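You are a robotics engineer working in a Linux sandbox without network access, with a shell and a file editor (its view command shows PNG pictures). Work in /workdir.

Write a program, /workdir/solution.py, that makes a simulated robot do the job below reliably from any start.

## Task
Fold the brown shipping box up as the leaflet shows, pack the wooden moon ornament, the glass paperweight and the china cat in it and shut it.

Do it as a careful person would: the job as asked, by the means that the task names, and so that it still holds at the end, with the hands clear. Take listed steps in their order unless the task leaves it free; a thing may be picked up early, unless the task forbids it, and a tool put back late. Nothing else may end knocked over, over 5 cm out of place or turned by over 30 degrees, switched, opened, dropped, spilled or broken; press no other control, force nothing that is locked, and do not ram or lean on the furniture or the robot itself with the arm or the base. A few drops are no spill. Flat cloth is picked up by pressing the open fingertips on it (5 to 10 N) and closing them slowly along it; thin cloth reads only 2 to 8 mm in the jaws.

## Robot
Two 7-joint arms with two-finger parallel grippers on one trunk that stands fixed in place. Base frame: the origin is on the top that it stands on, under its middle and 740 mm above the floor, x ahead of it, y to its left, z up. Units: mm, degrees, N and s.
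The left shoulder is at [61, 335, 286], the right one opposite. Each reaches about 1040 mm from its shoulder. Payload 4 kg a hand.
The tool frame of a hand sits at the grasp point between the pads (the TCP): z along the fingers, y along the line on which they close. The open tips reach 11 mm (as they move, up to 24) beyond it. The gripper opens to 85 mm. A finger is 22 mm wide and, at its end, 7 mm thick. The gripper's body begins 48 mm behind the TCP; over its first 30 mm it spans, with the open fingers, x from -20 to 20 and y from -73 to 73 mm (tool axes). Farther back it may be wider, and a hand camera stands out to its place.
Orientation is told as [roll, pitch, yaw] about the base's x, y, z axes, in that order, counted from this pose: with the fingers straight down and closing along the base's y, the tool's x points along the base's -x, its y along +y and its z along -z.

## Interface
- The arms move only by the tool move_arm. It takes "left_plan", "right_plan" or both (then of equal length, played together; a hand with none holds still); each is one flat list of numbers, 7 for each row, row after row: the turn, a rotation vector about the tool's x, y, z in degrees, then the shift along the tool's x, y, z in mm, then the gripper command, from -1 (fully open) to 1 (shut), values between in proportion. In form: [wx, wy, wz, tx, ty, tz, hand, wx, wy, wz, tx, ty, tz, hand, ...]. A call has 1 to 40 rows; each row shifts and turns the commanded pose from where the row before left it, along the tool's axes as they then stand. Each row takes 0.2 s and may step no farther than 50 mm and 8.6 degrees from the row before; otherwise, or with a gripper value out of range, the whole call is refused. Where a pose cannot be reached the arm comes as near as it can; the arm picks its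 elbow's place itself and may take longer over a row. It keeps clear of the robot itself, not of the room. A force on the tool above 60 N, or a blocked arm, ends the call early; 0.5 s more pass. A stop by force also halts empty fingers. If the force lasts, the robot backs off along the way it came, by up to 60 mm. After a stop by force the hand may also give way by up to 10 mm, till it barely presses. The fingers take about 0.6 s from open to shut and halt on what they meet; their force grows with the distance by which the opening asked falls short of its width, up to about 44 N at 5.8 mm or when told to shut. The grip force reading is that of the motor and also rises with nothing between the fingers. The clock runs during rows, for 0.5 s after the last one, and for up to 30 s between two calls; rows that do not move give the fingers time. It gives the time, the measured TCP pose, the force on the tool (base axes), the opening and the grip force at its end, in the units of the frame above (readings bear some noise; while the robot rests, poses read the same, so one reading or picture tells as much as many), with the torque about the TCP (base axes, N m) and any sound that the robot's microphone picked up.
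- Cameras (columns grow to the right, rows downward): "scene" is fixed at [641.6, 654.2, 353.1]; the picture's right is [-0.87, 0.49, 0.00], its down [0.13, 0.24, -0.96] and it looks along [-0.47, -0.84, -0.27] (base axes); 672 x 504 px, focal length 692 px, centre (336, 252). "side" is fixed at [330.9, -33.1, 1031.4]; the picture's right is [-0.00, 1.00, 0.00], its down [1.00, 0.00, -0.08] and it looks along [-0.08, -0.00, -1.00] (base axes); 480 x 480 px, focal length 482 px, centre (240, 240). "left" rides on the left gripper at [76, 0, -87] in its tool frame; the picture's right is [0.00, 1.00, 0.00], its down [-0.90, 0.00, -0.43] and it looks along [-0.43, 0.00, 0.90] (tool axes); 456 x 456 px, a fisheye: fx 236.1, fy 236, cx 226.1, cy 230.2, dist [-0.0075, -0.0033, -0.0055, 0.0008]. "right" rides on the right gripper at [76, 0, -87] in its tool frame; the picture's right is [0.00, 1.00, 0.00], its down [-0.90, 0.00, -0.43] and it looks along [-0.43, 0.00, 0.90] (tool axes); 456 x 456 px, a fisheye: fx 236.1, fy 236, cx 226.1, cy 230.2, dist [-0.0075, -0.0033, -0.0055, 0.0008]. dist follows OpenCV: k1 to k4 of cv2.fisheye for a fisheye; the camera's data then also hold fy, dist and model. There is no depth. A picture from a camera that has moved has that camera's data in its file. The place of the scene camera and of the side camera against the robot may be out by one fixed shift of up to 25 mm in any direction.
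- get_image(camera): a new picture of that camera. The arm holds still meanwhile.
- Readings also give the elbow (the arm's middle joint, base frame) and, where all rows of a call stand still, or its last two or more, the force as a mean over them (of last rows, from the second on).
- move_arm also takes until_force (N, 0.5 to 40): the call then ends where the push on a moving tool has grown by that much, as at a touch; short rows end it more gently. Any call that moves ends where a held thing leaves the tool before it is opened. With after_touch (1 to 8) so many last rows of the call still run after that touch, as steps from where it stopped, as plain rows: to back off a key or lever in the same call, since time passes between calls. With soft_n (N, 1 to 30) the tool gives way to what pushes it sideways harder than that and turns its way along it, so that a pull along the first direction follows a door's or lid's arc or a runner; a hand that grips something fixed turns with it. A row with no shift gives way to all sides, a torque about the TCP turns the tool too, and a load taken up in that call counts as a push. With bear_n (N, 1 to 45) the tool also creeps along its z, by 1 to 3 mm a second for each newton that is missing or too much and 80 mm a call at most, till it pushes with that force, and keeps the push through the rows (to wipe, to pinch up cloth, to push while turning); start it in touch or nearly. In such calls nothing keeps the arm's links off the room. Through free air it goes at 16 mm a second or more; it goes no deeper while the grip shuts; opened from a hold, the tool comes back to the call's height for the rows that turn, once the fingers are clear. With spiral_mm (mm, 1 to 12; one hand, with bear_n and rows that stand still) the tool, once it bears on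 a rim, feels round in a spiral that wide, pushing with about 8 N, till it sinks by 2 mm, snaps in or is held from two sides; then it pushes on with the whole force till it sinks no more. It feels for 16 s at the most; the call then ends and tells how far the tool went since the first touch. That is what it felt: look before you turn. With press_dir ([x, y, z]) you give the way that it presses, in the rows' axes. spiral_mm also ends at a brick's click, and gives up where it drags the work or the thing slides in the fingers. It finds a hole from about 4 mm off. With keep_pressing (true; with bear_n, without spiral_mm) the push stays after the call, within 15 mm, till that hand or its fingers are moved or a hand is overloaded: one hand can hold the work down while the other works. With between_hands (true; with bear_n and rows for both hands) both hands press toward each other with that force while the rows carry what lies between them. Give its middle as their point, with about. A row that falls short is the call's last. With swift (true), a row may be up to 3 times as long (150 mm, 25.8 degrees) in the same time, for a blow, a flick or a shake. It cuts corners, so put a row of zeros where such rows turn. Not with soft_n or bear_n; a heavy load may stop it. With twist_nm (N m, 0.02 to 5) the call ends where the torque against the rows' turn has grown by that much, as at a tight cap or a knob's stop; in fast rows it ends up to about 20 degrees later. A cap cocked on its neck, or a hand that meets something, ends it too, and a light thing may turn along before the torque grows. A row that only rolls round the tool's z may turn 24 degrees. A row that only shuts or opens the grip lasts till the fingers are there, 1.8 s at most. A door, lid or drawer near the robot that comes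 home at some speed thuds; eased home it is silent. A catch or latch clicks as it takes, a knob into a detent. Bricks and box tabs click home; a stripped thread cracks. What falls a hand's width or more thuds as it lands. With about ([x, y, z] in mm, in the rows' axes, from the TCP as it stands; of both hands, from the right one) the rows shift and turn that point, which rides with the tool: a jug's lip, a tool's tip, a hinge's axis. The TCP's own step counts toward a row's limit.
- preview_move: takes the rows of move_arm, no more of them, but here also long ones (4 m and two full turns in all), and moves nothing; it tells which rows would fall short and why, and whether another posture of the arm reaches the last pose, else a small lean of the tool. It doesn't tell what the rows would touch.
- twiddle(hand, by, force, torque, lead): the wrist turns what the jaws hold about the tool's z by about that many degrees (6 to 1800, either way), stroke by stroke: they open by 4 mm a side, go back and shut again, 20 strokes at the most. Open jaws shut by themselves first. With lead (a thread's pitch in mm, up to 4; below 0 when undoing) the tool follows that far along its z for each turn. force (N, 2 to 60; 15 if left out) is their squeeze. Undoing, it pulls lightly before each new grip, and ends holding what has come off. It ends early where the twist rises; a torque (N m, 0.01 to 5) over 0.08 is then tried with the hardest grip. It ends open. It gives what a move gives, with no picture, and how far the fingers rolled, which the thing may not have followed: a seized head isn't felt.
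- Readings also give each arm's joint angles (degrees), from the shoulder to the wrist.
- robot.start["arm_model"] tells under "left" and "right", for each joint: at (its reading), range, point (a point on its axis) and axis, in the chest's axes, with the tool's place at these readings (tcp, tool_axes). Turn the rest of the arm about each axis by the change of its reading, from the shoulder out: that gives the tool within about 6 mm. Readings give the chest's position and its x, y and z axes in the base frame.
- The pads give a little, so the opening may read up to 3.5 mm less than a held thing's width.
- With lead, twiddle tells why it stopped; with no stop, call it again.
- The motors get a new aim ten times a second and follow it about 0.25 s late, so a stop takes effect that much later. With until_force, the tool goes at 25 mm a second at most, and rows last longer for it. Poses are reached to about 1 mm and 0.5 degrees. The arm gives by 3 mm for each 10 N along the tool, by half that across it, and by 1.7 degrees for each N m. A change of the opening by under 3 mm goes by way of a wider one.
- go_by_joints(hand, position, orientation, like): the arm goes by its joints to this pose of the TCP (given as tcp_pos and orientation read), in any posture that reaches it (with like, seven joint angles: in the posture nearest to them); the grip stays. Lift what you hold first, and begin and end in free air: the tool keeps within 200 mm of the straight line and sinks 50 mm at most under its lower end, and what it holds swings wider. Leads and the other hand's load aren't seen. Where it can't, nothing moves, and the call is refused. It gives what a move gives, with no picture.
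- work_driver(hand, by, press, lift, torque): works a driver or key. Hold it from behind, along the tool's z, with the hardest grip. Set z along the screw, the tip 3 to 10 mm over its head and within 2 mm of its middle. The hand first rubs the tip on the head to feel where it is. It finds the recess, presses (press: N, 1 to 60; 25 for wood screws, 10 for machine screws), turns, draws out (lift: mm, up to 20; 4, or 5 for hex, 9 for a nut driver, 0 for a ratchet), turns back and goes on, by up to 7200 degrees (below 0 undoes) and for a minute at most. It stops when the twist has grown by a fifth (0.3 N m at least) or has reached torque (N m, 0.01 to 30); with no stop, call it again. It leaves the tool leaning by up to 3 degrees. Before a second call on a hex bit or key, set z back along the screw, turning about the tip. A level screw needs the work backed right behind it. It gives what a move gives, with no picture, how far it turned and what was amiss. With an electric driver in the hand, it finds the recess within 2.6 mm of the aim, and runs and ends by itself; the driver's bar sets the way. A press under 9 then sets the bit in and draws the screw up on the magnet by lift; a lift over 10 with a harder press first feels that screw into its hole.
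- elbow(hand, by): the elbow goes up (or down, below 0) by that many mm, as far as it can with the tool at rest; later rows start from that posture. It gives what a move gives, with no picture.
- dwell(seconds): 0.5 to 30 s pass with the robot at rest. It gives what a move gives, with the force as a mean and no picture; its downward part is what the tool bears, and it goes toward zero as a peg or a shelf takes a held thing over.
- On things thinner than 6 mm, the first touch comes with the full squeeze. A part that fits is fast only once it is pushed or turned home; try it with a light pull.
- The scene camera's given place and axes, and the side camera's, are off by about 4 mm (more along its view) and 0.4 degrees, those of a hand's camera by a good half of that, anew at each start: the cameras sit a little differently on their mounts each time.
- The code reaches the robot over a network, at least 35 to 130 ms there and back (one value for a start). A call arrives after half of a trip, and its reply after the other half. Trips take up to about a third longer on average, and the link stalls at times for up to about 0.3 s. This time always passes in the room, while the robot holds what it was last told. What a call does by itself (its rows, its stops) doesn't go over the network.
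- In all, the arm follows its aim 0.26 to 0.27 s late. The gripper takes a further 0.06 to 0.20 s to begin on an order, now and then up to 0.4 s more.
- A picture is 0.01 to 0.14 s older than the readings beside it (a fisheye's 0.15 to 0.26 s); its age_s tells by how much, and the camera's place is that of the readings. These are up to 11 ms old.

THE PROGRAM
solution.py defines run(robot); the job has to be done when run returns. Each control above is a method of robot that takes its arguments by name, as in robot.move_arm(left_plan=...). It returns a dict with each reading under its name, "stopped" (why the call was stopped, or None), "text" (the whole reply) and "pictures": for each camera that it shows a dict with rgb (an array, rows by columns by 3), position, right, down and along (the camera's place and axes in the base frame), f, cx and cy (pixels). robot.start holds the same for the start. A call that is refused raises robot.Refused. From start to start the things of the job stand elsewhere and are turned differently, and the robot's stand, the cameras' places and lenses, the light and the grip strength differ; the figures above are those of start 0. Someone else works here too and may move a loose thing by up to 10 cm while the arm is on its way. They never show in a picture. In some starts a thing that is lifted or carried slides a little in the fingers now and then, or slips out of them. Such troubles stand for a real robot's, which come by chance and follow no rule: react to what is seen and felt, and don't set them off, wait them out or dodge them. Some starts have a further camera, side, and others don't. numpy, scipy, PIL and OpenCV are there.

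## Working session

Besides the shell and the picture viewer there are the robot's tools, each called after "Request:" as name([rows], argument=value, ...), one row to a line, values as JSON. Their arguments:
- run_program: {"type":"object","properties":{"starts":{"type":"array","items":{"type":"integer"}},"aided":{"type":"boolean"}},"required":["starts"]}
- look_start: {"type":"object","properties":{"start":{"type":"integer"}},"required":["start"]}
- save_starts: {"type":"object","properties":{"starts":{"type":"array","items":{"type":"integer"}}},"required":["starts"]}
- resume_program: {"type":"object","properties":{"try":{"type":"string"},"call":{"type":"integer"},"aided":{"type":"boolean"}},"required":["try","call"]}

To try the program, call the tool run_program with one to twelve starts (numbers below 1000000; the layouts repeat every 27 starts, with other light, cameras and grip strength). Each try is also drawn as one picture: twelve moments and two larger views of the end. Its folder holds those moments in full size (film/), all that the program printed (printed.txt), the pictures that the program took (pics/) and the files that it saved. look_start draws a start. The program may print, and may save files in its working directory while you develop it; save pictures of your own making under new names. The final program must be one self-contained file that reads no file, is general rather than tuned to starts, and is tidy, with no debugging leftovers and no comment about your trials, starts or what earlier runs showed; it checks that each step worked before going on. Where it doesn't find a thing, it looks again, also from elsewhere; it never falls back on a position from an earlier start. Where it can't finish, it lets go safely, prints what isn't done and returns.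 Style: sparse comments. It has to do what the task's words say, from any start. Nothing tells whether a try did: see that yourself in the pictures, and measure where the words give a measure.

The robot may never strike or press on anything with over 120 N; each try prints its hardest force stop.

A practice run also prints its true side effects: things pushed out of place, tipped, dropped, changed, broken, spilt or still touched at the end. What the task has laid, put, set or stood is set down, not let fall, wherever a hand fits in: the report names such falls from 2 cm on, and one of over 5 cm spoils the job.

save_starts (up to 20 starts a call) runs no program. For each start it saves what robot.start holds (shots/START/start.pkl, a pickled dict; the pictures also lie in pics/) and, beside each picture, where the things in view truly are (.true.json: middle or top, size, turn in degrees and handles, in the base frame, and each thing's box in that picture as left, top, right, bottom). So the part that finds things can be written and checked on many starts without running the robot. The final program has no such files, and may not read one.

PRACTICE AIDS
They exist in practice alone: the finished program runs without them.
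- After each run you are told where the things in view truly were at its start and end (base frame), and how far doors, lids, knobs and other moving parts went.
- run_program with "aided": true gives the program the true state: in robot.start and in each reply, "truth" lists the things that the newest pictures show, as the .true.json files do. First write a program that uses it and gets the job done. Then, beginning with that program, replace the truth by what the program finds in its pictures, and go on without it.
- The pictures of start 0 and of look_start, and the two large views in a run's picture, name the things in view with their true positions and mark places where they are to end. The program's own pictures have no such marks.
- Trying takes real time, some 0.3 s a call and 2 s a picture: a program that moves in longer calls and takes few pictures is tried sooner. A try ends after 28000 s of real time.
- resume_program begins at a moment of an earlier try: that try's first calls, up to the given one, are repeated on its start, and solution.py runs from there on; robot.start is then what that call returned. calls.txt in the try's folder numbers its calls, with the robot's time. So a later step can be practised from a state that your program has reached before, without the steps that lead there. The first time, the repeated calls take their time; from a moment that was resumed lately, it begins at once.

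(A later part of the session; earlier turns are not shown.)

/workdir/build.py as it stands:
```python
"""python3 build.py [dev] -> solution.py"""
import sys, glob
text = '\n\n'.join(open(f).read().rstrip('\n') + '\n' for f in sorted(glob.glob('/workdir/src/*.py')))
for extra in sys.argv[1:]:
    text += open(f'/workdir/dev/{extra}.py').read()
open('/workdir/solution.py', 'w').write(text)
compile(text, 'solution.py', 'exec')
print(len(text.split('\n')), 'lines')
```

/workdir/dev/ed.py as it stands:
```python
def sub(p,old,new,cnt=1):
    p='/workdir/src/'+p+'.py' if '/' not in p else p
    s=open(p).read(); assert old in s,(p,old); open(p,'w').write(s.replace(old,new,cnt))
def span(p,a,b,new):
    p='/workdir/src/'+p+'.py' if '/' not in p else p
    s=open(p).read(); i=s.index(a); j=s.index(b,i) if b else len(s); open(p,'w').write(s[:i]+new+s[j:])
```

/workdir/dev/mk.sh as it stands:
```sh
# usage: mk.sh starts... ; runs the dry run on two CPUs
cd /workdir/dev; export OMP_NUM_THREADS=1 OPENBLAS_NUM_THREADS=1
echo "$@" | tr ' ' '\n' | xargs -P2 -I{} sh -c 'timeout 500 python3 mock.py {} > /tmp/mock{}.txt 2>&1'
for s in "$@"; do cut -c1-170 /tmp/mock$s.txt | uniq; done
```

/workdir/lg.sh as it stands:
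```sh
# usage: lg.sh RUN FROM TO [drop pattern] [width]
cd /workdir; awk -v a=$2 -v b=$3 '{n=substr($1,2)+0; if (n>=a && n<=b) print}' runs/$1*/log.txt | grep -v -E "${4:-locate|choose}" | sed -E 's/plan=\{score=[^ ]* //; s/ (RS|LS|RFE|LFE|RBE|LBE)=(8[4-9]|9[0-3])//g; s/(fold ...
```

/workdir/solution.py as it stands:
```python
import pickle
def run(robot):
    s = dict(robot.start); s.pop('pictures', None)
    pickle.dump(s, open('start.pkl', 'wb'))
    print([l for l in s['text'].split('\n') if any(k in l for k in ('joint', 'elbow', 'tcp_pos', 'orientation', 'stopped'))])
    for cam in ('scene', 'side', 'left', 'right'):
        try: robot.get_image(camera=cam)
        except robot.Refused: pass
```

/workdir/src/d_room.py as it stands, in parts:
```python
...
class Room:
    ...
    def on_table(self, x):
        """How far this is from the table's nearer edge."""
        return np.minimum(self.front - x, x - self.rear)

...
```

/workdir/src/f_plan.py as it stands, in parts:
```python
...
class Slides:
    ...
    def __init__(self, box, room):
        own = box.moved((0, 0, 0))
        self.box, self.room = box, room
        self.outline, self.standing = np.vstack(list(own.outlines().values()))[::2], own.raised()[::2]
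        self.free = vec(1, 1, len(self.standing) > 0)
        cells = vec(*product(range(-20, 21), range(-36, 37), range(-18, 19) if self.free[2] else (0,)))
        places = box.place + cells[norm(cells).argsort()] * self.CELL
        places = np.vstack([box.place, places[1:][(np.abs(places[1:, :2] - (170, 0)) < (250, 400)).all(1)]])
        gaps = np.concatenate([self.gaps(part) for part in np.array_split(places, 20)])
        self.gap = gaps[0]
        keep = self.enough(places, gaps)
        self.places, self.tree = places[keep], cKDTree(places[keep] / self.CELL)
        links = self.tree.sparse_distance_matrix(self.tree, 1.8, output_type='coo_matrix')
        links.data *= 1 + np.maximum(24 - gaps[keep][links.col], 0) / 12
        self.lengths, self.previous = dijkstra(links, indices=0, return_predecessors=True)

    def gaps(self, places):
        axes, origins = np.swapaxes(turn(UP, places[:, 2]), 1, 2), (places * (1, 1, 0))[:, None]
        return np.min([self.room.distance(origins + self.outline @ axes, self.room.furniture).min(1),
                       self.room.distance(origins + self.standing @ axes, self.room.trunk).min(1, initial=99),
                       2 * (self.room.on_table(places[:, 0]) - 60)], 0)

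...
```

```bash
cd /workdir/dev; cat > e.py <<'E'
from ed import *
sub('f_plan', "                       2 * (self.room.on_table(places[:, 0]) - 60)], 0)", "                       2 * self.room.on_table((origins + self.weight @ axes)[..., 0]).min(1) - 140], 0)")
sub('f_plan', "        self.free = vec(1, 1, len", "        self.weight = vec((0, 0, 0), (0, 70, 0))\n        self.free = vec(1, 1, len")
E
python3 e.py; ls -d ../runs/048* | sed 's/.*start//' | tr '\n' ' '; (time bash mk.sh 50 35) 2>&1 | tail -40
```

```text
29 33 35 37 38 40 43 46 48 50 == 50 23
The box is folded, packed and shut.
place (40,166,-173) 14 1 folding the right side up > (40,166,-173) m20
place (40,126,-211) 15 -5 folding the right side up > (40,126,-211) m19
place (-20,136,-191) 15 6 folding the right front ear in > (-20,136,-191) m20
place (-20,176,-176) 14 -32 folding the left back ear in > (-20,176,-176) m20
clear -1 2
place (60,112,-216) -1 -48 raising the front > (60,112,-216) m12
place (80,142,-231) 4 -15 rolling the front over > (80,142,-231) m20
place (126,22,-266) 14 -11 creasing the right wing > (126,22,-266) m20
place (126,2,-266) 16 1 creasing the right wing > (126,2,-266) m20
clear -1 16
place (316,-258,-306) 16 -98 creasing the flap > (316,-258,-306) m20
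place (262,-238,-371) 17 -10 tucking the wings in > (262,-238,-371) m20
margins [20, 17, 20, 20, 20, 19, -1, 9, 11, 18, 20, 19, 20, 20, 20, 20, 19, 20, 19, 17, 20, 20]
worst [24, 5, 6, -16, 15, 24, 12, 0, 9, 11, 8, 10, -1, -1, -1, 25, -20, -1, -1, -1, 8, 20, 17] rows 3126 cpu 160
== 35 8
The box is folded, packed and shut.
place (30,135,145) 13 -36 folding the right side up > (30,135,145) m20
place (-30,175,190) 15 -36 folding the right front ear in > (-30,175,175) m20 > (-30,175,190) m19
place (80,135,140) 4 -44 raising the front > (80,135,140) m14
place (80,155,120) 15 -7 rolling the front over > (80,155,120) m20
place (100,155,90) 14 -50 creasing the right wing > (100,155,90) m20
place (140,25,90) 15 -19 creasing the left wing > (140,25,90) m20
clear -2 16
place (330,-235,60) 16 -85 creasing the flap > (330,-235,60) m20
place (310,-255,0) 16 -12 tucking the wings in > (310,-255,0) m20
margins [20, 16, 20, 17, 20, 20, 7, 20, 20, 20, 20, 12, 20, 20, 20, 20, 19, 20, 19, 20, 19, 20]
worst [4, 16, 24, 17, 23, 14, 7, 21, 10, 10, 21, -1, -1, 0, 27, -18, -1, 0, -1, 20, 19, 19] rows 2737 cpu 157

real	2m41.121s
user	5m12.577s
sys	0m1.596s
```

```bash
cd /workdir; python3 build.py patch; grep -n "def begin" -A10 src/h_job.py | head -14
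```

```text
2189 lines
226:    def begin(self, plan, work, help, opening):
227-        """Brings the hands to where their courses start. Returns whether the arms can follow these."""
228-        worker, helper = self.arms[plan.side], self.arms[-plan.side]
229-        courses = {helper: help or [parking(-plan.side)[plan.help.spot]], worker: work}
230-        worker.opening, helper.opening = opening, 0
231-        self.travel({arm: course[0] for arm, course in courses.items()})
232-        if self.locate(self.look()) > 15:
233-            raise Trouble('the box was moved')
234-        return self.reaches({arm: between(arm.aim, course) for arm, course in courses.items()})
235-
236-    def lift_hands(self, first):
```

Request:
run_program(starts=[62,77,70,56,54,57], aided=true)

```text
start 62: the program ran to its end; ended at 1280 s after 714 calls; force stops 1, the hardest at 60 N; side effects: none; picture: runs/068_start62/film.png
truly, at the start (base frame, mm): brown shipping box middle [30.0, 165.0, 2.0], turned 175.0 degrees; wooden moon ornament middle [168.0, -156.0, 14.0], turned -3.0 degrees; brown shipping box inside top [30.0, 163.0, 3.0], turned 175.0 degrees; glass paperweight middle [27.0, -187.0, 16.0], turned 34.0 degrees; china cat middle [242.0, -130.0, 14.0], turned -100.0 degrees; leaflet middle [376.0, 149.0, 133.0], turned -100.0 degrees; brown shipping box left front ear middle [160.0, 255.0, 2.0], turned to -0.0 degrees (shut 90.0, open 0.0); leaflet middle [424.0, -610.0, 133.0], turned -90.0 degrees; brown shipping box left side middle [151.0, 154.0, 2.0], turned to 0.0 degrees (shut 90.0, open 0.0)
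truly, at the end (base frame, mm): brown shipping box middle [76.0, 154.0, 2.0], turned 154.0 degrees; wooden moon ornament middle [267.0, 574.0, 14.0], turned -45.0 degrees; brown shipping box inside top [76.0, 152.0, 3.0], turned 154.0 degrees; glass paperweight middle [187.0, 633.0, 16.0], turned 36.0 degrees; china cat middle [333.0, 504.0, 14.0], turned 158.0 degrees; leaflet middle [376.0, 149.0, 133.0], turned -100.0 degrees; brown shipping box left front ear middle [172.0, 188.0, 24.0], turned to 89.6 degrees (shut 90.0, open 0.0); brown shipping box left side middle [165.0, 110.0, 24.0], turned to 90.0 degrees (shut 90.0, open 0.0); brown shipping box wall top middle [109.0, 220.0, 47.0], turned to 87.2 degrees (shut 90.0, open 0.0); brown shipping box front wall middle [110.0, 223.0, 24.0], turned to 89.4 degrees (shut 90.0, open 0.0); brown shipping box inner wall middle [107.0, 216.0, 25.0], turned to 91.9 degrees (shut 90.0, open 0.0); brown shipping box left back ear middle [109.0, 54.0, 24.0], turned to 86.8 degrees (shut 90.0, open 0.0); brown shipping box left lid wing middle [85.0, -69.0, 13.0], turned to 43.8 degrees (shut 90.0, open 0.0); brown shipping box right front ear middle [46.0, 251.0, 24.0], turned to 89.6 degrees (shut 90.0, open 0.0)
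truly, parts that move: brown shipping box left front ear turns from 90 (shut) to 0 (open) degrees: -0 at the start, -55 to 150.6 on the way, 89.6 at the end; brown shipping box left side turns from 90 (shut) to 0 (open) degrees: 0 at the start, 0 to 153.4 on the way, 90 at the end; brown shipping box left back ear turns from 90 (shut) to 0 (open) degrees: 0 at the start, -54.9 to 151.6 on the way, 86.8 at the end; brown shipping box left lid wing turns from 90 (shut) to 0 (open) degrees: 0 at the start, 0 to 105.7 on the way, 43.8 at the end; brown shipping box right side turns from 90 (shut) to 0 (open) degrees: 0 at the start, 0 to 155.5 on the way, 89.8 at the end; brown shipping box right back ear turns from 90 (shut) to 0 (open) degrees: 0 at the start, -61.8 to 155.4 on the way, 88.4 at the end; brown shipping box back wall turns from 90 (shut) to 0 (open) degrees: -0 at the start, -0.4 to 0.4 on the way, -0 at the end; brown shipping box right front ear turns from 90 (shut) to 0 (open) degrees: -0 at the start, -61.9 to 135.2 on the way, 89.6 at the end
While folding the left side up: a pose was out of reach.
Before folding the right side up: a pose was out of reach.
While looking again: a pose was out of reach.
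Before folding the right side up: the arms would not reach.
While folding the left side up: the finger missed the edge.
While raising the front: stopped in row 4 (left hand): the force on the tool passed its limit at 60 N (the readings are from after the stop); the commanded pose is now the measured one.
Before raising the back: a pose was out of reach.
Before raising the back: there is no room for it.
Before raising the back: there is no room for it.
Before raising the back: there is no room for it.
Before raising the back: there is no room for it.
Stopped, as repeated tries failed. Not done: raising the back, packing the wooden moon ornament, packing the glass paperweight, packing the china cat, creasing the lid, tucking the wings in, shutting the lid.

start 77: the program ran to its end; ended at 912 s after 515 calls; force stops 0; side effects: none; picture: runs/068_start77/film.png
truly, at the start (base frame, mm): brown shipping box middle [10.0, 166.0, 2.0], turned -173.0 degrees; wooden moon ornament middle [216.0, -253.0, 14.0], turned -92.0 degrees; brown shipping box inside top [10.0, 164.0, 3.0], turned -173.0 degrees; glass paperweight middle [237.0, -141.0, 16.0], turned 67.0 degrees; china cat middle [77.0, -180.0, 14.0], turned 15.0 degrees; leaflet middle [359.0, 133.0, 133.0], turned -87.0 degrees; brown shipping box left back ear middle [142.0, 82.0, 2.0], turned to 0.0 degrees (shut 90.0, open 0.0); brown shipping box left side middle [131.0, 180.0, 2.0], turned to 0.0 degrees (shut 90.0, open 0.0); brown shipping box left lid wing middle [144.0, -16.0, 2.0], turned to 0.0 degrees (shut 90.0, open 0.0); brown shipping box left front ear middle [118.0, 281.0, 2.0], turned to -0.0 degrees (shut 90.0, open 0.0); leaflet middle [424.0, -610.0, 133.0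], turned -90.0 degrees
truly, at the end (base frame, mm): brown shipping box middle [57.0, 97.0, 2.0], turned 147.0 degrees; wooden moon ornament middle [274.0, 570.0, 14.0], turned -180.0 degrees; brown shipping box inside top [56.0, 96.0, 3.0], turned 147.0 degrees; glass paperweight middle [388.0, 572.0, 16.0], turned 27.0 degrees; china cat middle [186.0, 628.0, 14.0], turned 5.0 degrees; leaflet middle [359.0, 133.0, 133.0], turned -87.0 degrees; brown shipping box left front ear middle [171.0, 129.0, 26.0], turned to 54.7 degrees (shut 90.0, open 0.0); brown shipping box left side middle [141.0, 42.0, 24.0], turned to 85.4 degrees (shut 90.0, open 0.0); brown shipping box inner wall middle [140.0, 223.0, 5.0], turned to 2.7 degrees (shut 90.0, open 0.0); brown shipping box wall top middle [126.0, 202.0, 2.0], turned to 4.2 degrees (shut 90.0, open 0.0); brown shipping box front wall middle [112.0, 180.0, 2.0], turned to 0.0 degrees (shut 90.0, open 0.0); brown shipping box left back ear middle [79.0, -7.0, 26.0], turned to 86.0 degrees (shut 90.0, open 0.0); brown shipping box left lid wing middle [43.0, -128.0, 2.0], turned to 0.1 degrees (shut 90.0, open 0.0); brown shipping box right front ear middle [39.0, 199.0, 24.0], turned to 86.2 degrees (shut 90.0, open 0.0); wide tower middle [145.0, -470.0, 47.0], turned -90.0 degrees
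truly, parts that move: brown shipping box left back ear turns from 90 (shut) to 0 (open) degrees: 0 at the start, -24 to 150.4 on the way, 86 at the end; brown shipping box left side turns from 90 (shut) to 0 (open) degrees: 0 at the start, 0 to 144.6 on the way, 85.4 at the end; brown shipping box left lid wing turns from 90 (shut) to 0 (open) degrees: 0 at the start, 0 to 0.2 on the way, 0.1 at the end; brown shipping box left front ear turns from 90 (shut) to 0 (open) degrees: -0 at the start, -17.2 to 94.1 on the way, 54.7 at the end; brown shipping box lid flap turns from 90 (shut) to 0 (open) degrees: 0 at the start, 0 to 0.2 on the way, 0.2 at the end; brown shipping box lid turns from 90 (shut) to 0 (open) degrees: 0 at the start, -0.2 to 0.1 on the way, -0.2 at the end; brown shipping box front wall turns from 90 (shut) to 0 (open) degrees: -0 at the start, -0.2 to 8.1 on the way, 0 at the end; brown shipping box back wall turns from 90 (shut) to 0 (open) degrees: -0 at the start, -0.4 to 0.3 on the way, 0.1 at the end
While raising the front: a pose was out of reach.
Stopped, as repeated tries failed. Not done: raising the front, rolling the front over, locking the front, creasing the right wing, creasing the left wing, creasing the flap, raising the back, packing the wooden moon ornament, packing the glass paperweight, packing the china cat, creasing the lid, tucking the wings in, shutting the lid.

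start 70: the program ran to its end; ended at 984 s after 548 calls; force stops 1, the hardest at 60 N; side effects: none; picture: runs/068_start70/film.png
truly, at the start (base frame, mm): brown shipping box middle [197.0, 134.0, 2.0], turned 154.0 degrees; wooden moon ornament middle [302.0, -107.0, 14.0], turned -56.0 degrees; brown shipping box inside top [196.0, 132.0, 3.0], turned 154.0 degrees; glass paperweight middle [150.0, -320.0, 16.0], turned -74.0 degrees; china cat middle [188.0, -210.0, 14.0], turned -128.0 degrees; leaflet middle [494.0, -15.0, 133.0], turned -87.0 degrees; brown shipping box left side middle [307.0, 81.0, 2.0], turned to 0.0 degrees (shut 90.0, open 0.0); brown shipping box left front ear middle [350.0, 173.0, 2.0], turned to -0.0 degrees (shut 90.0, open 0.0); brown shipping box left back ear middle [264.0, -8.0, 2.0], turned to 0.0 degrees (shut 90.0, open 0.0); leaflet middle [474.0, -660.0, 133.0], turned -90.0 degrees; brown shipping box front wall middle [240.0, 223.0, 2.0], turned to -0.0 degrees (shut 90.0, open 0.0); brown shipping box left lid wing middle [213.0, -92.0, 2.0], turned to 0.0 degrees (shut 90.0, open 0.0); brown shipping box wall top middle [251.0, 246.0, 2.0], turned to -0.0 degrees (shut 90.0, open 0.0); brown shipping box inner wall middle [262.0, 269.0, 2.0], turned to 0.0 degrees (shut 90.0, open 0.0); brown shipping box back wall middle [154.0, 44.0, 2.0], turned to -0.0 degrees (shut 90.0, open 0.0); tall tower middle [275.0, -595.0, 39.0], turned -90.0 degrees
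truly, at the end (base frame, mm): brown shipping box middle [313.0, 335.0, 2.0], turned 118.0 degrees; wooden moon ornament middle [356.0, 297.0, 17.0], turned 118.0 degrees; brown shipping box inside top [312.0, 335.0, 3.0], turned 118.0 degrees; glass paperweight middle [308.0, 388.0, 19.0], turned -150.0 degrees; china cat middle [285.0, 321.0, 17.0], turned -60.0 degrees; brown shipping box left lid wing middle [356.0, 250.0, 26.0], turned to 87.6 degrees (shut 90.0, open 0.0); brown shipping box left back ear middle [284.0, 236.0, 24.0], turned to 90.0 degrees (shut 90.0, open 0.0); brown shipping box left side middle [360.0, 248.0, 24.0], turned to 89.6 degrees (shut 90.0, open 0.0); leaflet middle [494.0, -15.0, 133.0], turned -87.0 degrees; brown shipping box lid middle [309.0, 333.0, 43.0], turned to 92.2 degrees (shut 90.0, open 0.0); brown shipping box back wall middle [246.0, 299.0, 24.0], turned to 90.5 degrees (shut 90.0, open 0.0); brown shipping box left front ear middle [411.0, 308.0, 24.0], turned to 89.6 degrees (shut 90.0, open 0.0); brown shipping box wall top middle [378.0, 370.0, 47.0], turned to 88.4 degrees (shut 90.0, open 0.0); brown shipping box inner wall middle [375.0, 368.0, 25.0], turned to 90.7 degrees (shut 90.0, open 0.0); brown shipping box lid flap middle [369.0, 365.0, 22.0], turned to 96.7 degrees (shut 90.0, open 0.0); brown shipping box front wall middle [381.0, 372.0, 24.0], turned to 89.3 degrees (shut 90.0, open 0.0)
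truly, parts that move: brown shipping box left side turns from 90 (shut) to 0 (open) degrees: 0 at the start, 0 to 152.3 on the way, 89.6 at the end; brown shipping box left front ear turns from 90 (shut) to 0 (open) degrees: -0 at the start, -50.9 to 155.3 on the way, 89.6 at the end; brown shipping box left back ear turns from 90 (shut) to 0 (open) degrees: 0 at the start, -50.9 to 151.5 on the way, 90 at the end; brown shipping box front wall turns from 90 (shut) to 0 (open) degrees: -0 at the start, -0 to 90.7 on the way, 89.3 at the end; brown shipping box left lid wing turns from 90 (shut) to 0 (open) degrees: 0 at the start, 0 to 91.2 on the way, 87.6 at the end; brown shipping box wall top turns from 90 (shut) to 0 (open) degrees: -0 at the start, -0.2 to 96.1 on the way, 88.4 at the end; brown shipping box inner wall turns from 90 (shut) to 0 (open) degrees: 0 at the start, 0 to 109.6 on the way, 90.7 at the end; brown shipping box back wall turns from 90 (shut) to 0 (open) degrees: -0 at the start, -0.4 to 90.5 on the way, 90.5 at the end
While folding the right side up: stopped in row 3 (left hand): the force on the tool passed its limit at 60 N (the readings are from after the stop); the commanded pose is now the measured one.
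While packing the china cat: it was moved.
Before tucking the wings in: a finger came down on the wall.
The box is folded, packed and shut.

start 56: the program ran to its end; ended at 1172 s after 648 calls; force stops 0; side effects: none; picture: runs/068_start56/film.png
truly, at the start (base frame, mm): brown shipping box middle [85.0, 160.0, 2.0], turned -9.0 degrees; wooden moon ornament middle [144.0, 540.0, 14.0], turned 73.0 degrees; brown shipping box inside top [85.0, 161.0, 3.0], turned -9.0 degrees; glass paperweight middle [3.0, 535.0, 16.0], turned -38.0 degrees; china cat middle [76.0, 652.0, 14.0], turned -77.0 degrees; brown shipping box right front ear middle [189.0, 40.0, 2.0], turned to -0.0 degrees (shut 90.0, open 0.0); brown shipping box right side middle [205.0, 141.0, 2.0], turned to 0.0 degrees (shut 90.0, open 0.0); brown shipping box right back ear middle [220.0, 238.0, 2.0], turned to 0.0 degrees (shut 90.0, open 0.0); brown shipping box front wall middle [70.0, 62.0, 2.0], turned to -0.0 degrees (shut 90.0, open 0.0); brown shipping box wall top middle [66.0, 36.0, 2.0], turned to -0.0 degrees (shut 90.0, open 0.0); brown shipping box inner wall middle [62.0, 11.0, 2.0], turned to 0.0 degrees (shut 90.0, open 0.0)
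truly, at the end (base frame, mm): brown shipping box middle [163.0, 103.0, 2.0], turned -1.0 degrees; wooden moon ornament middle [107.0, 87.0, 17.0], turned -2.0 degrees; brown shipping box inside top [163.0, 104.0, 3.0], turned -1.0 degrees; china cat middle [160.0, 130.0, 17.0], turned 159.0 degrees; brown shipping box right back ear middle [238.0, 173.0, 24.0], turned to 92.5 degrees (shut 90.0, open 0.0); brown shipping box right lid wing middle [258.0, 103.0, 26.0], turned to 87.6 degrees (shut 90.0, open 0.0); brown shipping box right side middle [262.0, 100.0, 24.0], turned to 89.8 degrees (shut 90.0, open 0.0); brown shipping box lid middle [163.0, 107.0, 43.0], turned to 92.2 degrees (shut 90.0, open 0.0); brown shipping box back wall middle [165.0, 179.0, 24.0], turned to 90.5 degrees (shut 90.0, open 0.0); brown shipping box right front ear middle [232.0, 28.0, 24.0], turned to 89.6 degrees (shut 90.0, open 0.0); brown shipping box wall top middle [161.0, 29.0, 47.0], turned to 83.4 degrees (shut 90.0, open 0.0); brown shipping box inner wall middle [161.0, 33.0, 25.0], turned to 95.6 degrees (shut 90.0, open 0.0); brown shipping box lid flap middle [161.0, 39.0, 22.0], turned to 96.1 degrees (shut 90.0, open 0.0); brown shipping box front wall middle [161.0, 26.0, 24.0], turned to 89.4 degrees (shut 90.0, open 0.0); brown shipping box left back ear middle [91.0, 177.0, 24.0], turned to 90.1 degrees (shut 90.0, open 0.0); brown shipping box left side middle [64.0, 105.0, 24.0], turned to 89.8 degrees (shut 90.0, open 0.0)
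truly, parts that move: brown shipping box right front ear turns from 90 (shut) to 0 (open) degrees: -0 at the start, -44.9 to 153 on the way, 89.6 at the end; brown shipping box right side turns from 90 (shut) to 0 (open) degrees: 0 at the start, 0 to 150.7 on the way, 89.8 at the end; brown shipping box right back ear turns from 90 (shut) to 0 (open) degrees: 0 at the start, -44.9 to 162.2 on the way, 92.5 at the end; brown shipping box front wall turns from 90 (shut) to 0 (open) degrees: -0 at the start, -0.8 to 90.8 on the way, 89.4 at the end; brown shipping box wall top turns from 90 (shut) to 0 (open) degrees: -0 at the start, -0.3 to 97.2 on the way, 83.4 at the end; brown shipping box inner wall turns from 90 (shut) to 0 (open) degrees: 0 at the start, 0 to 109.4 on the way, 95.6 at the end; brown shipping box right lid wing turns from 90 (shut) to 0 (open) degrees: 0 at the start, 0 to 105.8 on the way, 87.6 at the end; brown shipping box back wall turns from 90 (shut) to 0 (open) degrees: -0 at the start, -0.4 to 90.6 on the way, 90.5 at the end
While shutting the lid: the flap would not go in.
The box is folded, packed and shut.

start 54: the program ran to its end; ended at 968 s after 558 calls; force stops 0; side effects: none; picture: runs/068_start54/film.png
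truly, at the start (base frame, mm): brown shipping box middle [255.0, -298.0, 2.0], turned 2.0 degrees; wooden moon ornament middle [191.0, 262.0, 14.0], turned -39.0 degrees; brown shipping box inside top [255.0, -297.0, 3.0], turned 2.0 degrees; glass paperweight middle [228.0, 86.0, 16.0], turned -36.0 degrees; china cat middle [321.0, 112.0, 14.0], turned 91.0 degrees; brown shipping box right back ear middle [374.0, -196.0, 2.0], turned to 0.0 degrees (shut 90.0, open 0.0); brown shipping box right side middle [377.0, -295.0, 2.0], turned to 0.0 degrees (shut 90.0, open 0.0); brown shipping box right lid wing middle [361.0, -99.0, 2.0], turned to 0.0 degrees (shut 90.0, open 0.0); brown shipping box right front ear middle [380.0, -397.0, 2.0], turned to -0.0 degrees (shut 90.0, open 0.0); brown shipping box back wall middle [252.0, -199.0, 2.0], turned to -0.0 degrees (shut 90.0, open 0.0); brown shipping box lid flap middle [247.0, -16.0, 2.0], turned to 0.0 degrees (shut 90.0, open 0.0); brown shipping box lid middle [250.0, -105.0, 2.0], turned to 0.0 degrees (shut 90.0, open 0.0); brown shipping box front wall middle [258.0, -398.0, 2.0], turned to -0.0 degrees (shut 90.0, open 0.0); model tree middle [235.0, 370.0, 22.0], turned 90.0 degrees; brown shipping box wall top middle [259.0, -424.0, 2.0], turned to -0.0 degrees (shut 90.0, open 0.0); small dome middle [315.0, 445.0, 26.0], turned 90.0 degrees
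truly, at the end (base frame, mm): brown shipping box middle [314.0, -151.0, 2.0], turned 159.0 degrees; wooden moon ornament middle [369.0, -155.0, 17.0], turned 160.0 degrees; brown shipping box inside top [313.0, -152.0, 3.0], turned 159.0 degrees; glass paperweight middle [267.0, -118.0, 19.0], turned 150.0 degrees; china cat middle [297.0, -178.0, 17.0], turned 142.0 degrees; brown shipping box lid middle [312.0, -155.0, 44.0], turned to 91.6 degrees (shut 90.0, open 0.0); brown shipping box wall top middle [340.0, -82.0, 47.0], turned to 88.7 degrees (shut 90.0, open 0.0); brown shipping box left lid wing middle [402.0, -186.0, 27.0], turned to 87.5 degrees (shut 90.0, open 0.0); brown shipping box back wall middle [287.0, -222.0, 24.0], turned to 90.5 degrees (shut 90.0, open 0.0); brown shipping box left side middle [407.0, -186.0, 24.0], turned to 89.3 degrees (shut 90.0, open 0.0); brown shipping box lid flap middle [336.0, -92.0, 24.0], turned to 101.8 degrees (shut 90.0, open 0.0); brown shipping box left back ear middle [357.0, -245.0, 24.0], turned to 90.0 degrees (shut 90.0, open 0.0); brown shipping box inner wall middle [338.0, -85.0, 25.0], turned to 90.4 degrees (shut 90.0, open 0.0); brown shipping box front wall middle [341.0, -79.0, 24.0], turned to 89.3 degrees (shut 90.0, open 0.0); brown shipping box left front ear middle [406.0, -107.0, 24.0], turned to 89.6 degrees (shut 90.0, open 0.0); brown shipping box right lid wing middle [224.0, -119.0, 27.0], turned to 87.5 degrees (shut 90.0, open 0.0)
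truly, parts that move: brown shipping box right back ear turns from 90 (shut) to 0 (open) degrees: 0 at the start, -49.3 to 157.3 on the way, 90.1 at the end; brown shipping box right side turns from 90 (shut) to 0 (open) degrees: 0 at the start, 0 to 151.8 on the way, 89.5 at the end; brown shipping box right lid wing turns from 90 (shut) to 0 (open) degrees: 0 at the start, 0 to 93.1 on the way, 87.5 at the end; brown shipping box right front ear turns from 90 (shut) to 0 (open) degrees: -0 at the start, -49.3 to 154.8 on the way, 89.6 at the end; brown shipping box back wall turns from 90 (shut) to 0 (open) degrees: -0 at the start, -0.4 to 90.5 on the way, 90.5 at the end; brown shipping box lid flap turns from 90 (shut) to 0 (open) degrees: 0 at the start, 0 to 172 on the way, 101.8 at the end; brown shipping box lid turns from 90 (shut) to 0 (open) degrees: 0 at the start, -0.3 to 91.6 on the way, 91.6 at the end; brown shipping box front wall turns from 90 (shut) to 0 (open) degrees: -0 at the start, -0.1 to 90.7 on the way, 89.3 at the end
The box is folded, packed and shut.

start 57: the program ran to its end; ended at 469 s after 243 calls; force stops 0; side effects: none; picture: runs/068_start57/film.png
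truly, at the start (base frame, mm): brown shipping box middle [109.0, 180.0, 2.0], turned -179.0 degrees; wooden moon ornament middle [28.0, -228.0, 14.0], turned -98.0 degrees; brown shipping box inside top [109.0, 178.0, 3.0], turned -179.0 degrees; glass paperweight middle [127.0, -206.0, 16.0], turned -61.0 degrees; china cat middle [162.0, -316.0, 14.0], turned 48.0 degrees; leaflet middle [432.0, 49.0, 133.0], turned -78.0 degrees; leaflet middle [474.0, -660.0, 133.0], turned -90.0 degrees; tall tower middle [275.0, -595.0, 39.0], turned -90.0 degrees; wide tower middle [195.0, -520.0, 47.0], turned -90.0 degrees; short tower middle [195.0, -595.0, 28.0], turned -90.0 degrees; model tree middle [115.0, -520.0, 22.0], turned -90.0 degrees; large dome middle [115.0, -595.0, 30.0], turned -90.0 degrees
truly, at the end (base frame, mm): brown shipping box middle [167.0, 391.0, 2.0], turned 142.0 degrees; wooden moon ornament middle [28.0, -228.0, 14.0], turned -98.0 degrees; brown shipping box inside top [166.0, 390.0, 3.0], turned 142.0 degrees; glass paperweight middle [127.0, -206.0, 16.0], turned -61.0 degrees; china cat middle [162.0, -316.0, 14.0], turned 48.0 degrees; leaflet middle [432.0, 49.0, 133.0], turned -78.0 degrees; brown shipping box left side middle [244.0, 330.0, 24.0], turned to 89.2 degrees (shut 90.0, open 0.0); brown shipping box left back ear middle [179.0, 289.0, 24.0], turned to 91.0 degrees (shut 90.0, open 0.0); brown shipping box left lid wing middle [133.0, 168.0, 2.0], turned to 0.1 degrees (shut 90.0, open 0.0); brown shipping box left front ear middle [268.0, 406.0, 24.0], turned to 87.9 degrees (shut 90.0, open 0.0); brown shipping box back wall middle [105.0, 314.0, 2.0], turned to -0.0 degrees (shut 90.0, open 0.0)
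truly, parts that move: brown shipping box left side turns from 90 (shut) to 0 (open) degrees: 0 at the start, 0 to 151.3 on the way, 89.2 at the end; brown shipping box left front ear turns from 90 (shut) to 0 (open) degrees: -0 at the start, -47.1 to 153.6 on the way, 87.9 at the end; brown shipping box left back ear turns from 90 (shut) to 0 (open) degrees: 0 at the start, -47.1 to 159.2 on the way, 91 at the end; brown shipping box left lid wing turns from 90 (shut) to 0 (open) degrees: 0 at the start, 0 to 0.1 on the way, 0.1 at the end; brown shipping box front wall turns from 90 (shut) to 0 (open) degrees: -0 at the start, -0 to 0.3 on the way, 0.1 at the end; brown shipping box lid flap turns from 90 (shut) to 0 (open) degrees: 0 at the start, 0 to 0.1 on the way, 0.1 at the end; brown shipping box back wall turns from 90 (shut) to 0 (open) degrees: -0 at the start, -0.1 to 0.5 on the way, -0 at the end; brown shipping box lid turns from 90 (shut) to 0 (open) degrees: 0 at the start, -0.5 to 0.1 on the way, 0 at the end
Before folding the right back ear in: there is no room for it.
Before folding the right back ear in: there is no room for it.
Before folding the right back ear in: there is no room for it.
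Before folding the right back ear in: there is no room for it.
Before folding the right back ear in: there is no room for it.
Stopped, as repeated tries failed. Not done: folding the right back ear in, raising the front, rolling the front over, locking the front, creasing the right wing, creasing the left wing, creasing the flap, raising the back, packing the wooden moon ornament, packing the glass paperweight, packing the china cat, creasing the lid, tucking the wings in, shutting the lid.
```

```bash
cd /workdir; bash lg.sh 068_start57 0 999 "locate|choose|edge|ear f|upright" 200; grep -c . runs/068_start57/trace.txt; tail -1 runs/068_start5[467]/log.txt runs/068_start{62,70,77}/log.txt | grep -o "cpu.*"
```

```text
#2 2s preview_move every row is in reach
#6 8s preview_move every row is in reach
#10 12s preview_move every row is in reach
#14 16s preview_move every row is in reach
#17 29s preview_move every row is in reach
#19 33s survey box=[109 183 180.5] front=595 things=([28 -228 150],[125 -206 0],[162 -316 58]) true=((28,-228,14),(127,-206,16),(162,-316,14)) TRUE [109 180 -179.0]
#19 33s place place=(69,183,180) promise=15.6 now=2.0 step=right side up 
#20 33s preview_move every row is in reach
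#24 52s preview_move every row is in reach
#24 52s slide place=(69,183,180) stop=(69,183,180) margin=20.0 side=-1 work={spot=(0,50) turn=180 lean=0} help={spot=0}} 
#32 62s plan step=left side up margin=14.8 side=-1 work={along=0 yaw=180 tilt=0} help={spot=(60,-0) yaw=0 lean=(14,14)}} 
#33 62s preview_move every row is in reach
#35 70s preview_move every row is in reach
#41 80s preview_move every row is in reach
#60 113s DONE left side up [80 184 180.0 LFE=-26 LBE=-27] TRUE [78 183 -180.0 LFE=-23 LBE=-23]
#60 113s place place=(230,394,130) promise=15.3 now=-46.8 step=right side up 
#61 113s preview_move every row is in reach
#67 149s preview_move every row is in reach
#67 149s slide place=(230,394,130) stop=(230,394,130) margin=18.3 side=-1 work={spot=(-98,35) turn=180 lean=0} help={spot=0}} 
#75 164s plan step=right side up margin=20.0 side=1 work={along=-35 yaw=0 tilt=-12} help={spot=(-60,45) yaw=270 lean=(0,0)}} 
#76 164s preview_move every row is in reach
#80 171s preview_move every row is in reach
#98 203s DONE right side up [238 398 126.9 RFE=-32 LFE=-23 RBE=-31 LBE=-22] TRUE [236 398 127.0 RFE=-31 LFE=-23 RBE=-31 LBE=-23]
#98 203s plan step=left back ear in margin=20.0 side=-1 work={yaw=270 lean=(0,0)} help={spot=(0,-150) yaw=0 lean=(0,0)}} 
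#99 203s preview_move every row is in reach
#103 209s preview_move every row is in reach
#121 239s DONE left back ear in [235 406 124.2 RFE=-32 LFE=-24 RBE=-29] TRUE [233 405 124.0 RFE=-31 LFE=-23 RBE=-31]
#121 239s plan step=right front ear in margin=20.0 side=1 work={yaw=0 lean=(-0,-14)} help={spot=(0,30) yaw=270 lean=(-20,0)}} 
#122 239s preview_move every row is in reach
#126 244s preview_move every row is in reach
#144 274s DONE right front ear in [237 406 123.2 RFE=81 LFE=-24 RBE=-31] TRUE [236 406 123.0 LFE=-23 RBE=-31]
#144 274s plan step=left front ear in margin=13.7 side=1 work={yaw=0 lean=(-0,-14)} help={spot=(-55,190) yaw=180 lean=(-14,-14)}} 
#145 274s preview_move every row is in reach
#149 282s preview_move every row is in reach
#167 312s DONE left front ear in [236 408 123.7 RFE=83 RBE=-33] TRUE [234 408 124.0 RBE=-31]
#167 312s clear promise=-29.2 better=-29.2 
#167 312s place place=(206,388,134) promise=-29.2 now=-42.5 step=right back ear in 
#168 312s preview_move every row is in reach
#170 330s preview_move every row is in reach
#174 333s preview_move every row is in reach
#174 333s slide place=(206,388,134) stop=(206,388,134) margin=20.0 side=-1 work={spot=(-99,35) turn=180 lean=0} help={spot=0}} 
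#182 344s plan step=right back ear in margin=-999} 
#182 344s PRINT Before right back ear in: there is no room for it.
#183 344s preview_move every row is in reach
#186 353s clear promise=-29.1 better=-29.1 
#186 353s place place=(226,350,123) promise=-29.1 now=-92 step=right back ear in 
#187 353s preview_move every row is in reach
#191 369s preview_move every row is in reach
#191 369s slide place=(226,350,123) stop=(226,350,123) margin=20.0 side=-1 work={spot=(-99,35) turn=180 lean=0} help={spot=0}} 
#199 380s plan step=right back ear in margin=-999} 
#199 380s PRINT Before right back ear in: there is no room for it.
#200 380s preview_move every row is in reach
#202 386s preview_move every row is in reach
#205 388s clear promise=-31.0 better=-31.0 
#205 388s place place=(166,351,123) promise=-31.0 now=-94 step=right back ear in 
#206 388s preview_move every row is in reach
#210 403s preview_move every row is in reach
#210 403s slide place=(166,351,123) stop=(166,351,123) margin=20.0 side=-1 work={spot=(-98,35) turn=180 lean=0} help={spot=0}} 
#218 415s plan step=right back ear in margin=-999} 
#218 415s PRINT Before right back ear in: there is no room for it.
#219 415s preview_move every row is in reach
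#222 421s clear promise=-29.0 better=-29.0 
#222 421s place place=(166,352,122) promise=-29.0 now=-29.0 step=right back ear in 
#222 421s place place=(180,352,122) promise=-30.0 now=-29.0 step=right back ear in 
#222 421s place place=(106,332,142) promise=-29.1 now=-29.0 step=right back ear in 
#222 421s place place=(166,392,142) promise=-30.4 now=-29.0 step=right back ear in 
#222 421s plan step=right back ear in margin=-999} 
#222 421s PRINT Before right back ear in: there is no room for it.
#224 421s clear promise=-30.3 better=-30.3 
#224 421s place place=(166,392,142) promise=-30.3 now=-80 step=right back ear in 
#225 421s preview_move every row is in reach
#229 447s preview_move every row is in reach
#229 447s slide place=(166,392,142) stop=(166,392,142) margin=20.0 side=-1 work={spot=(-99,35) turn=180 lean=0} help={spot=0}} 
#237 459s plan step=right back ear in margin=-999} 
#237 459s PRINT Before right back ear in: there is no room for it.
#238 459s preview_move every row is in reach
#240 463s preview_move every row is in reach
#243 469s PRINT Stopped, as repeated tries failed. Not done: right back ear in, raising the front, rolling the front over, locking the front, creasing the right wing, creasing the left wing, creasing 
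#243 469s END TRUE [167 391 142.0 RBE=-31] cpu 139
136tail: option used in invalid context -- 1
```

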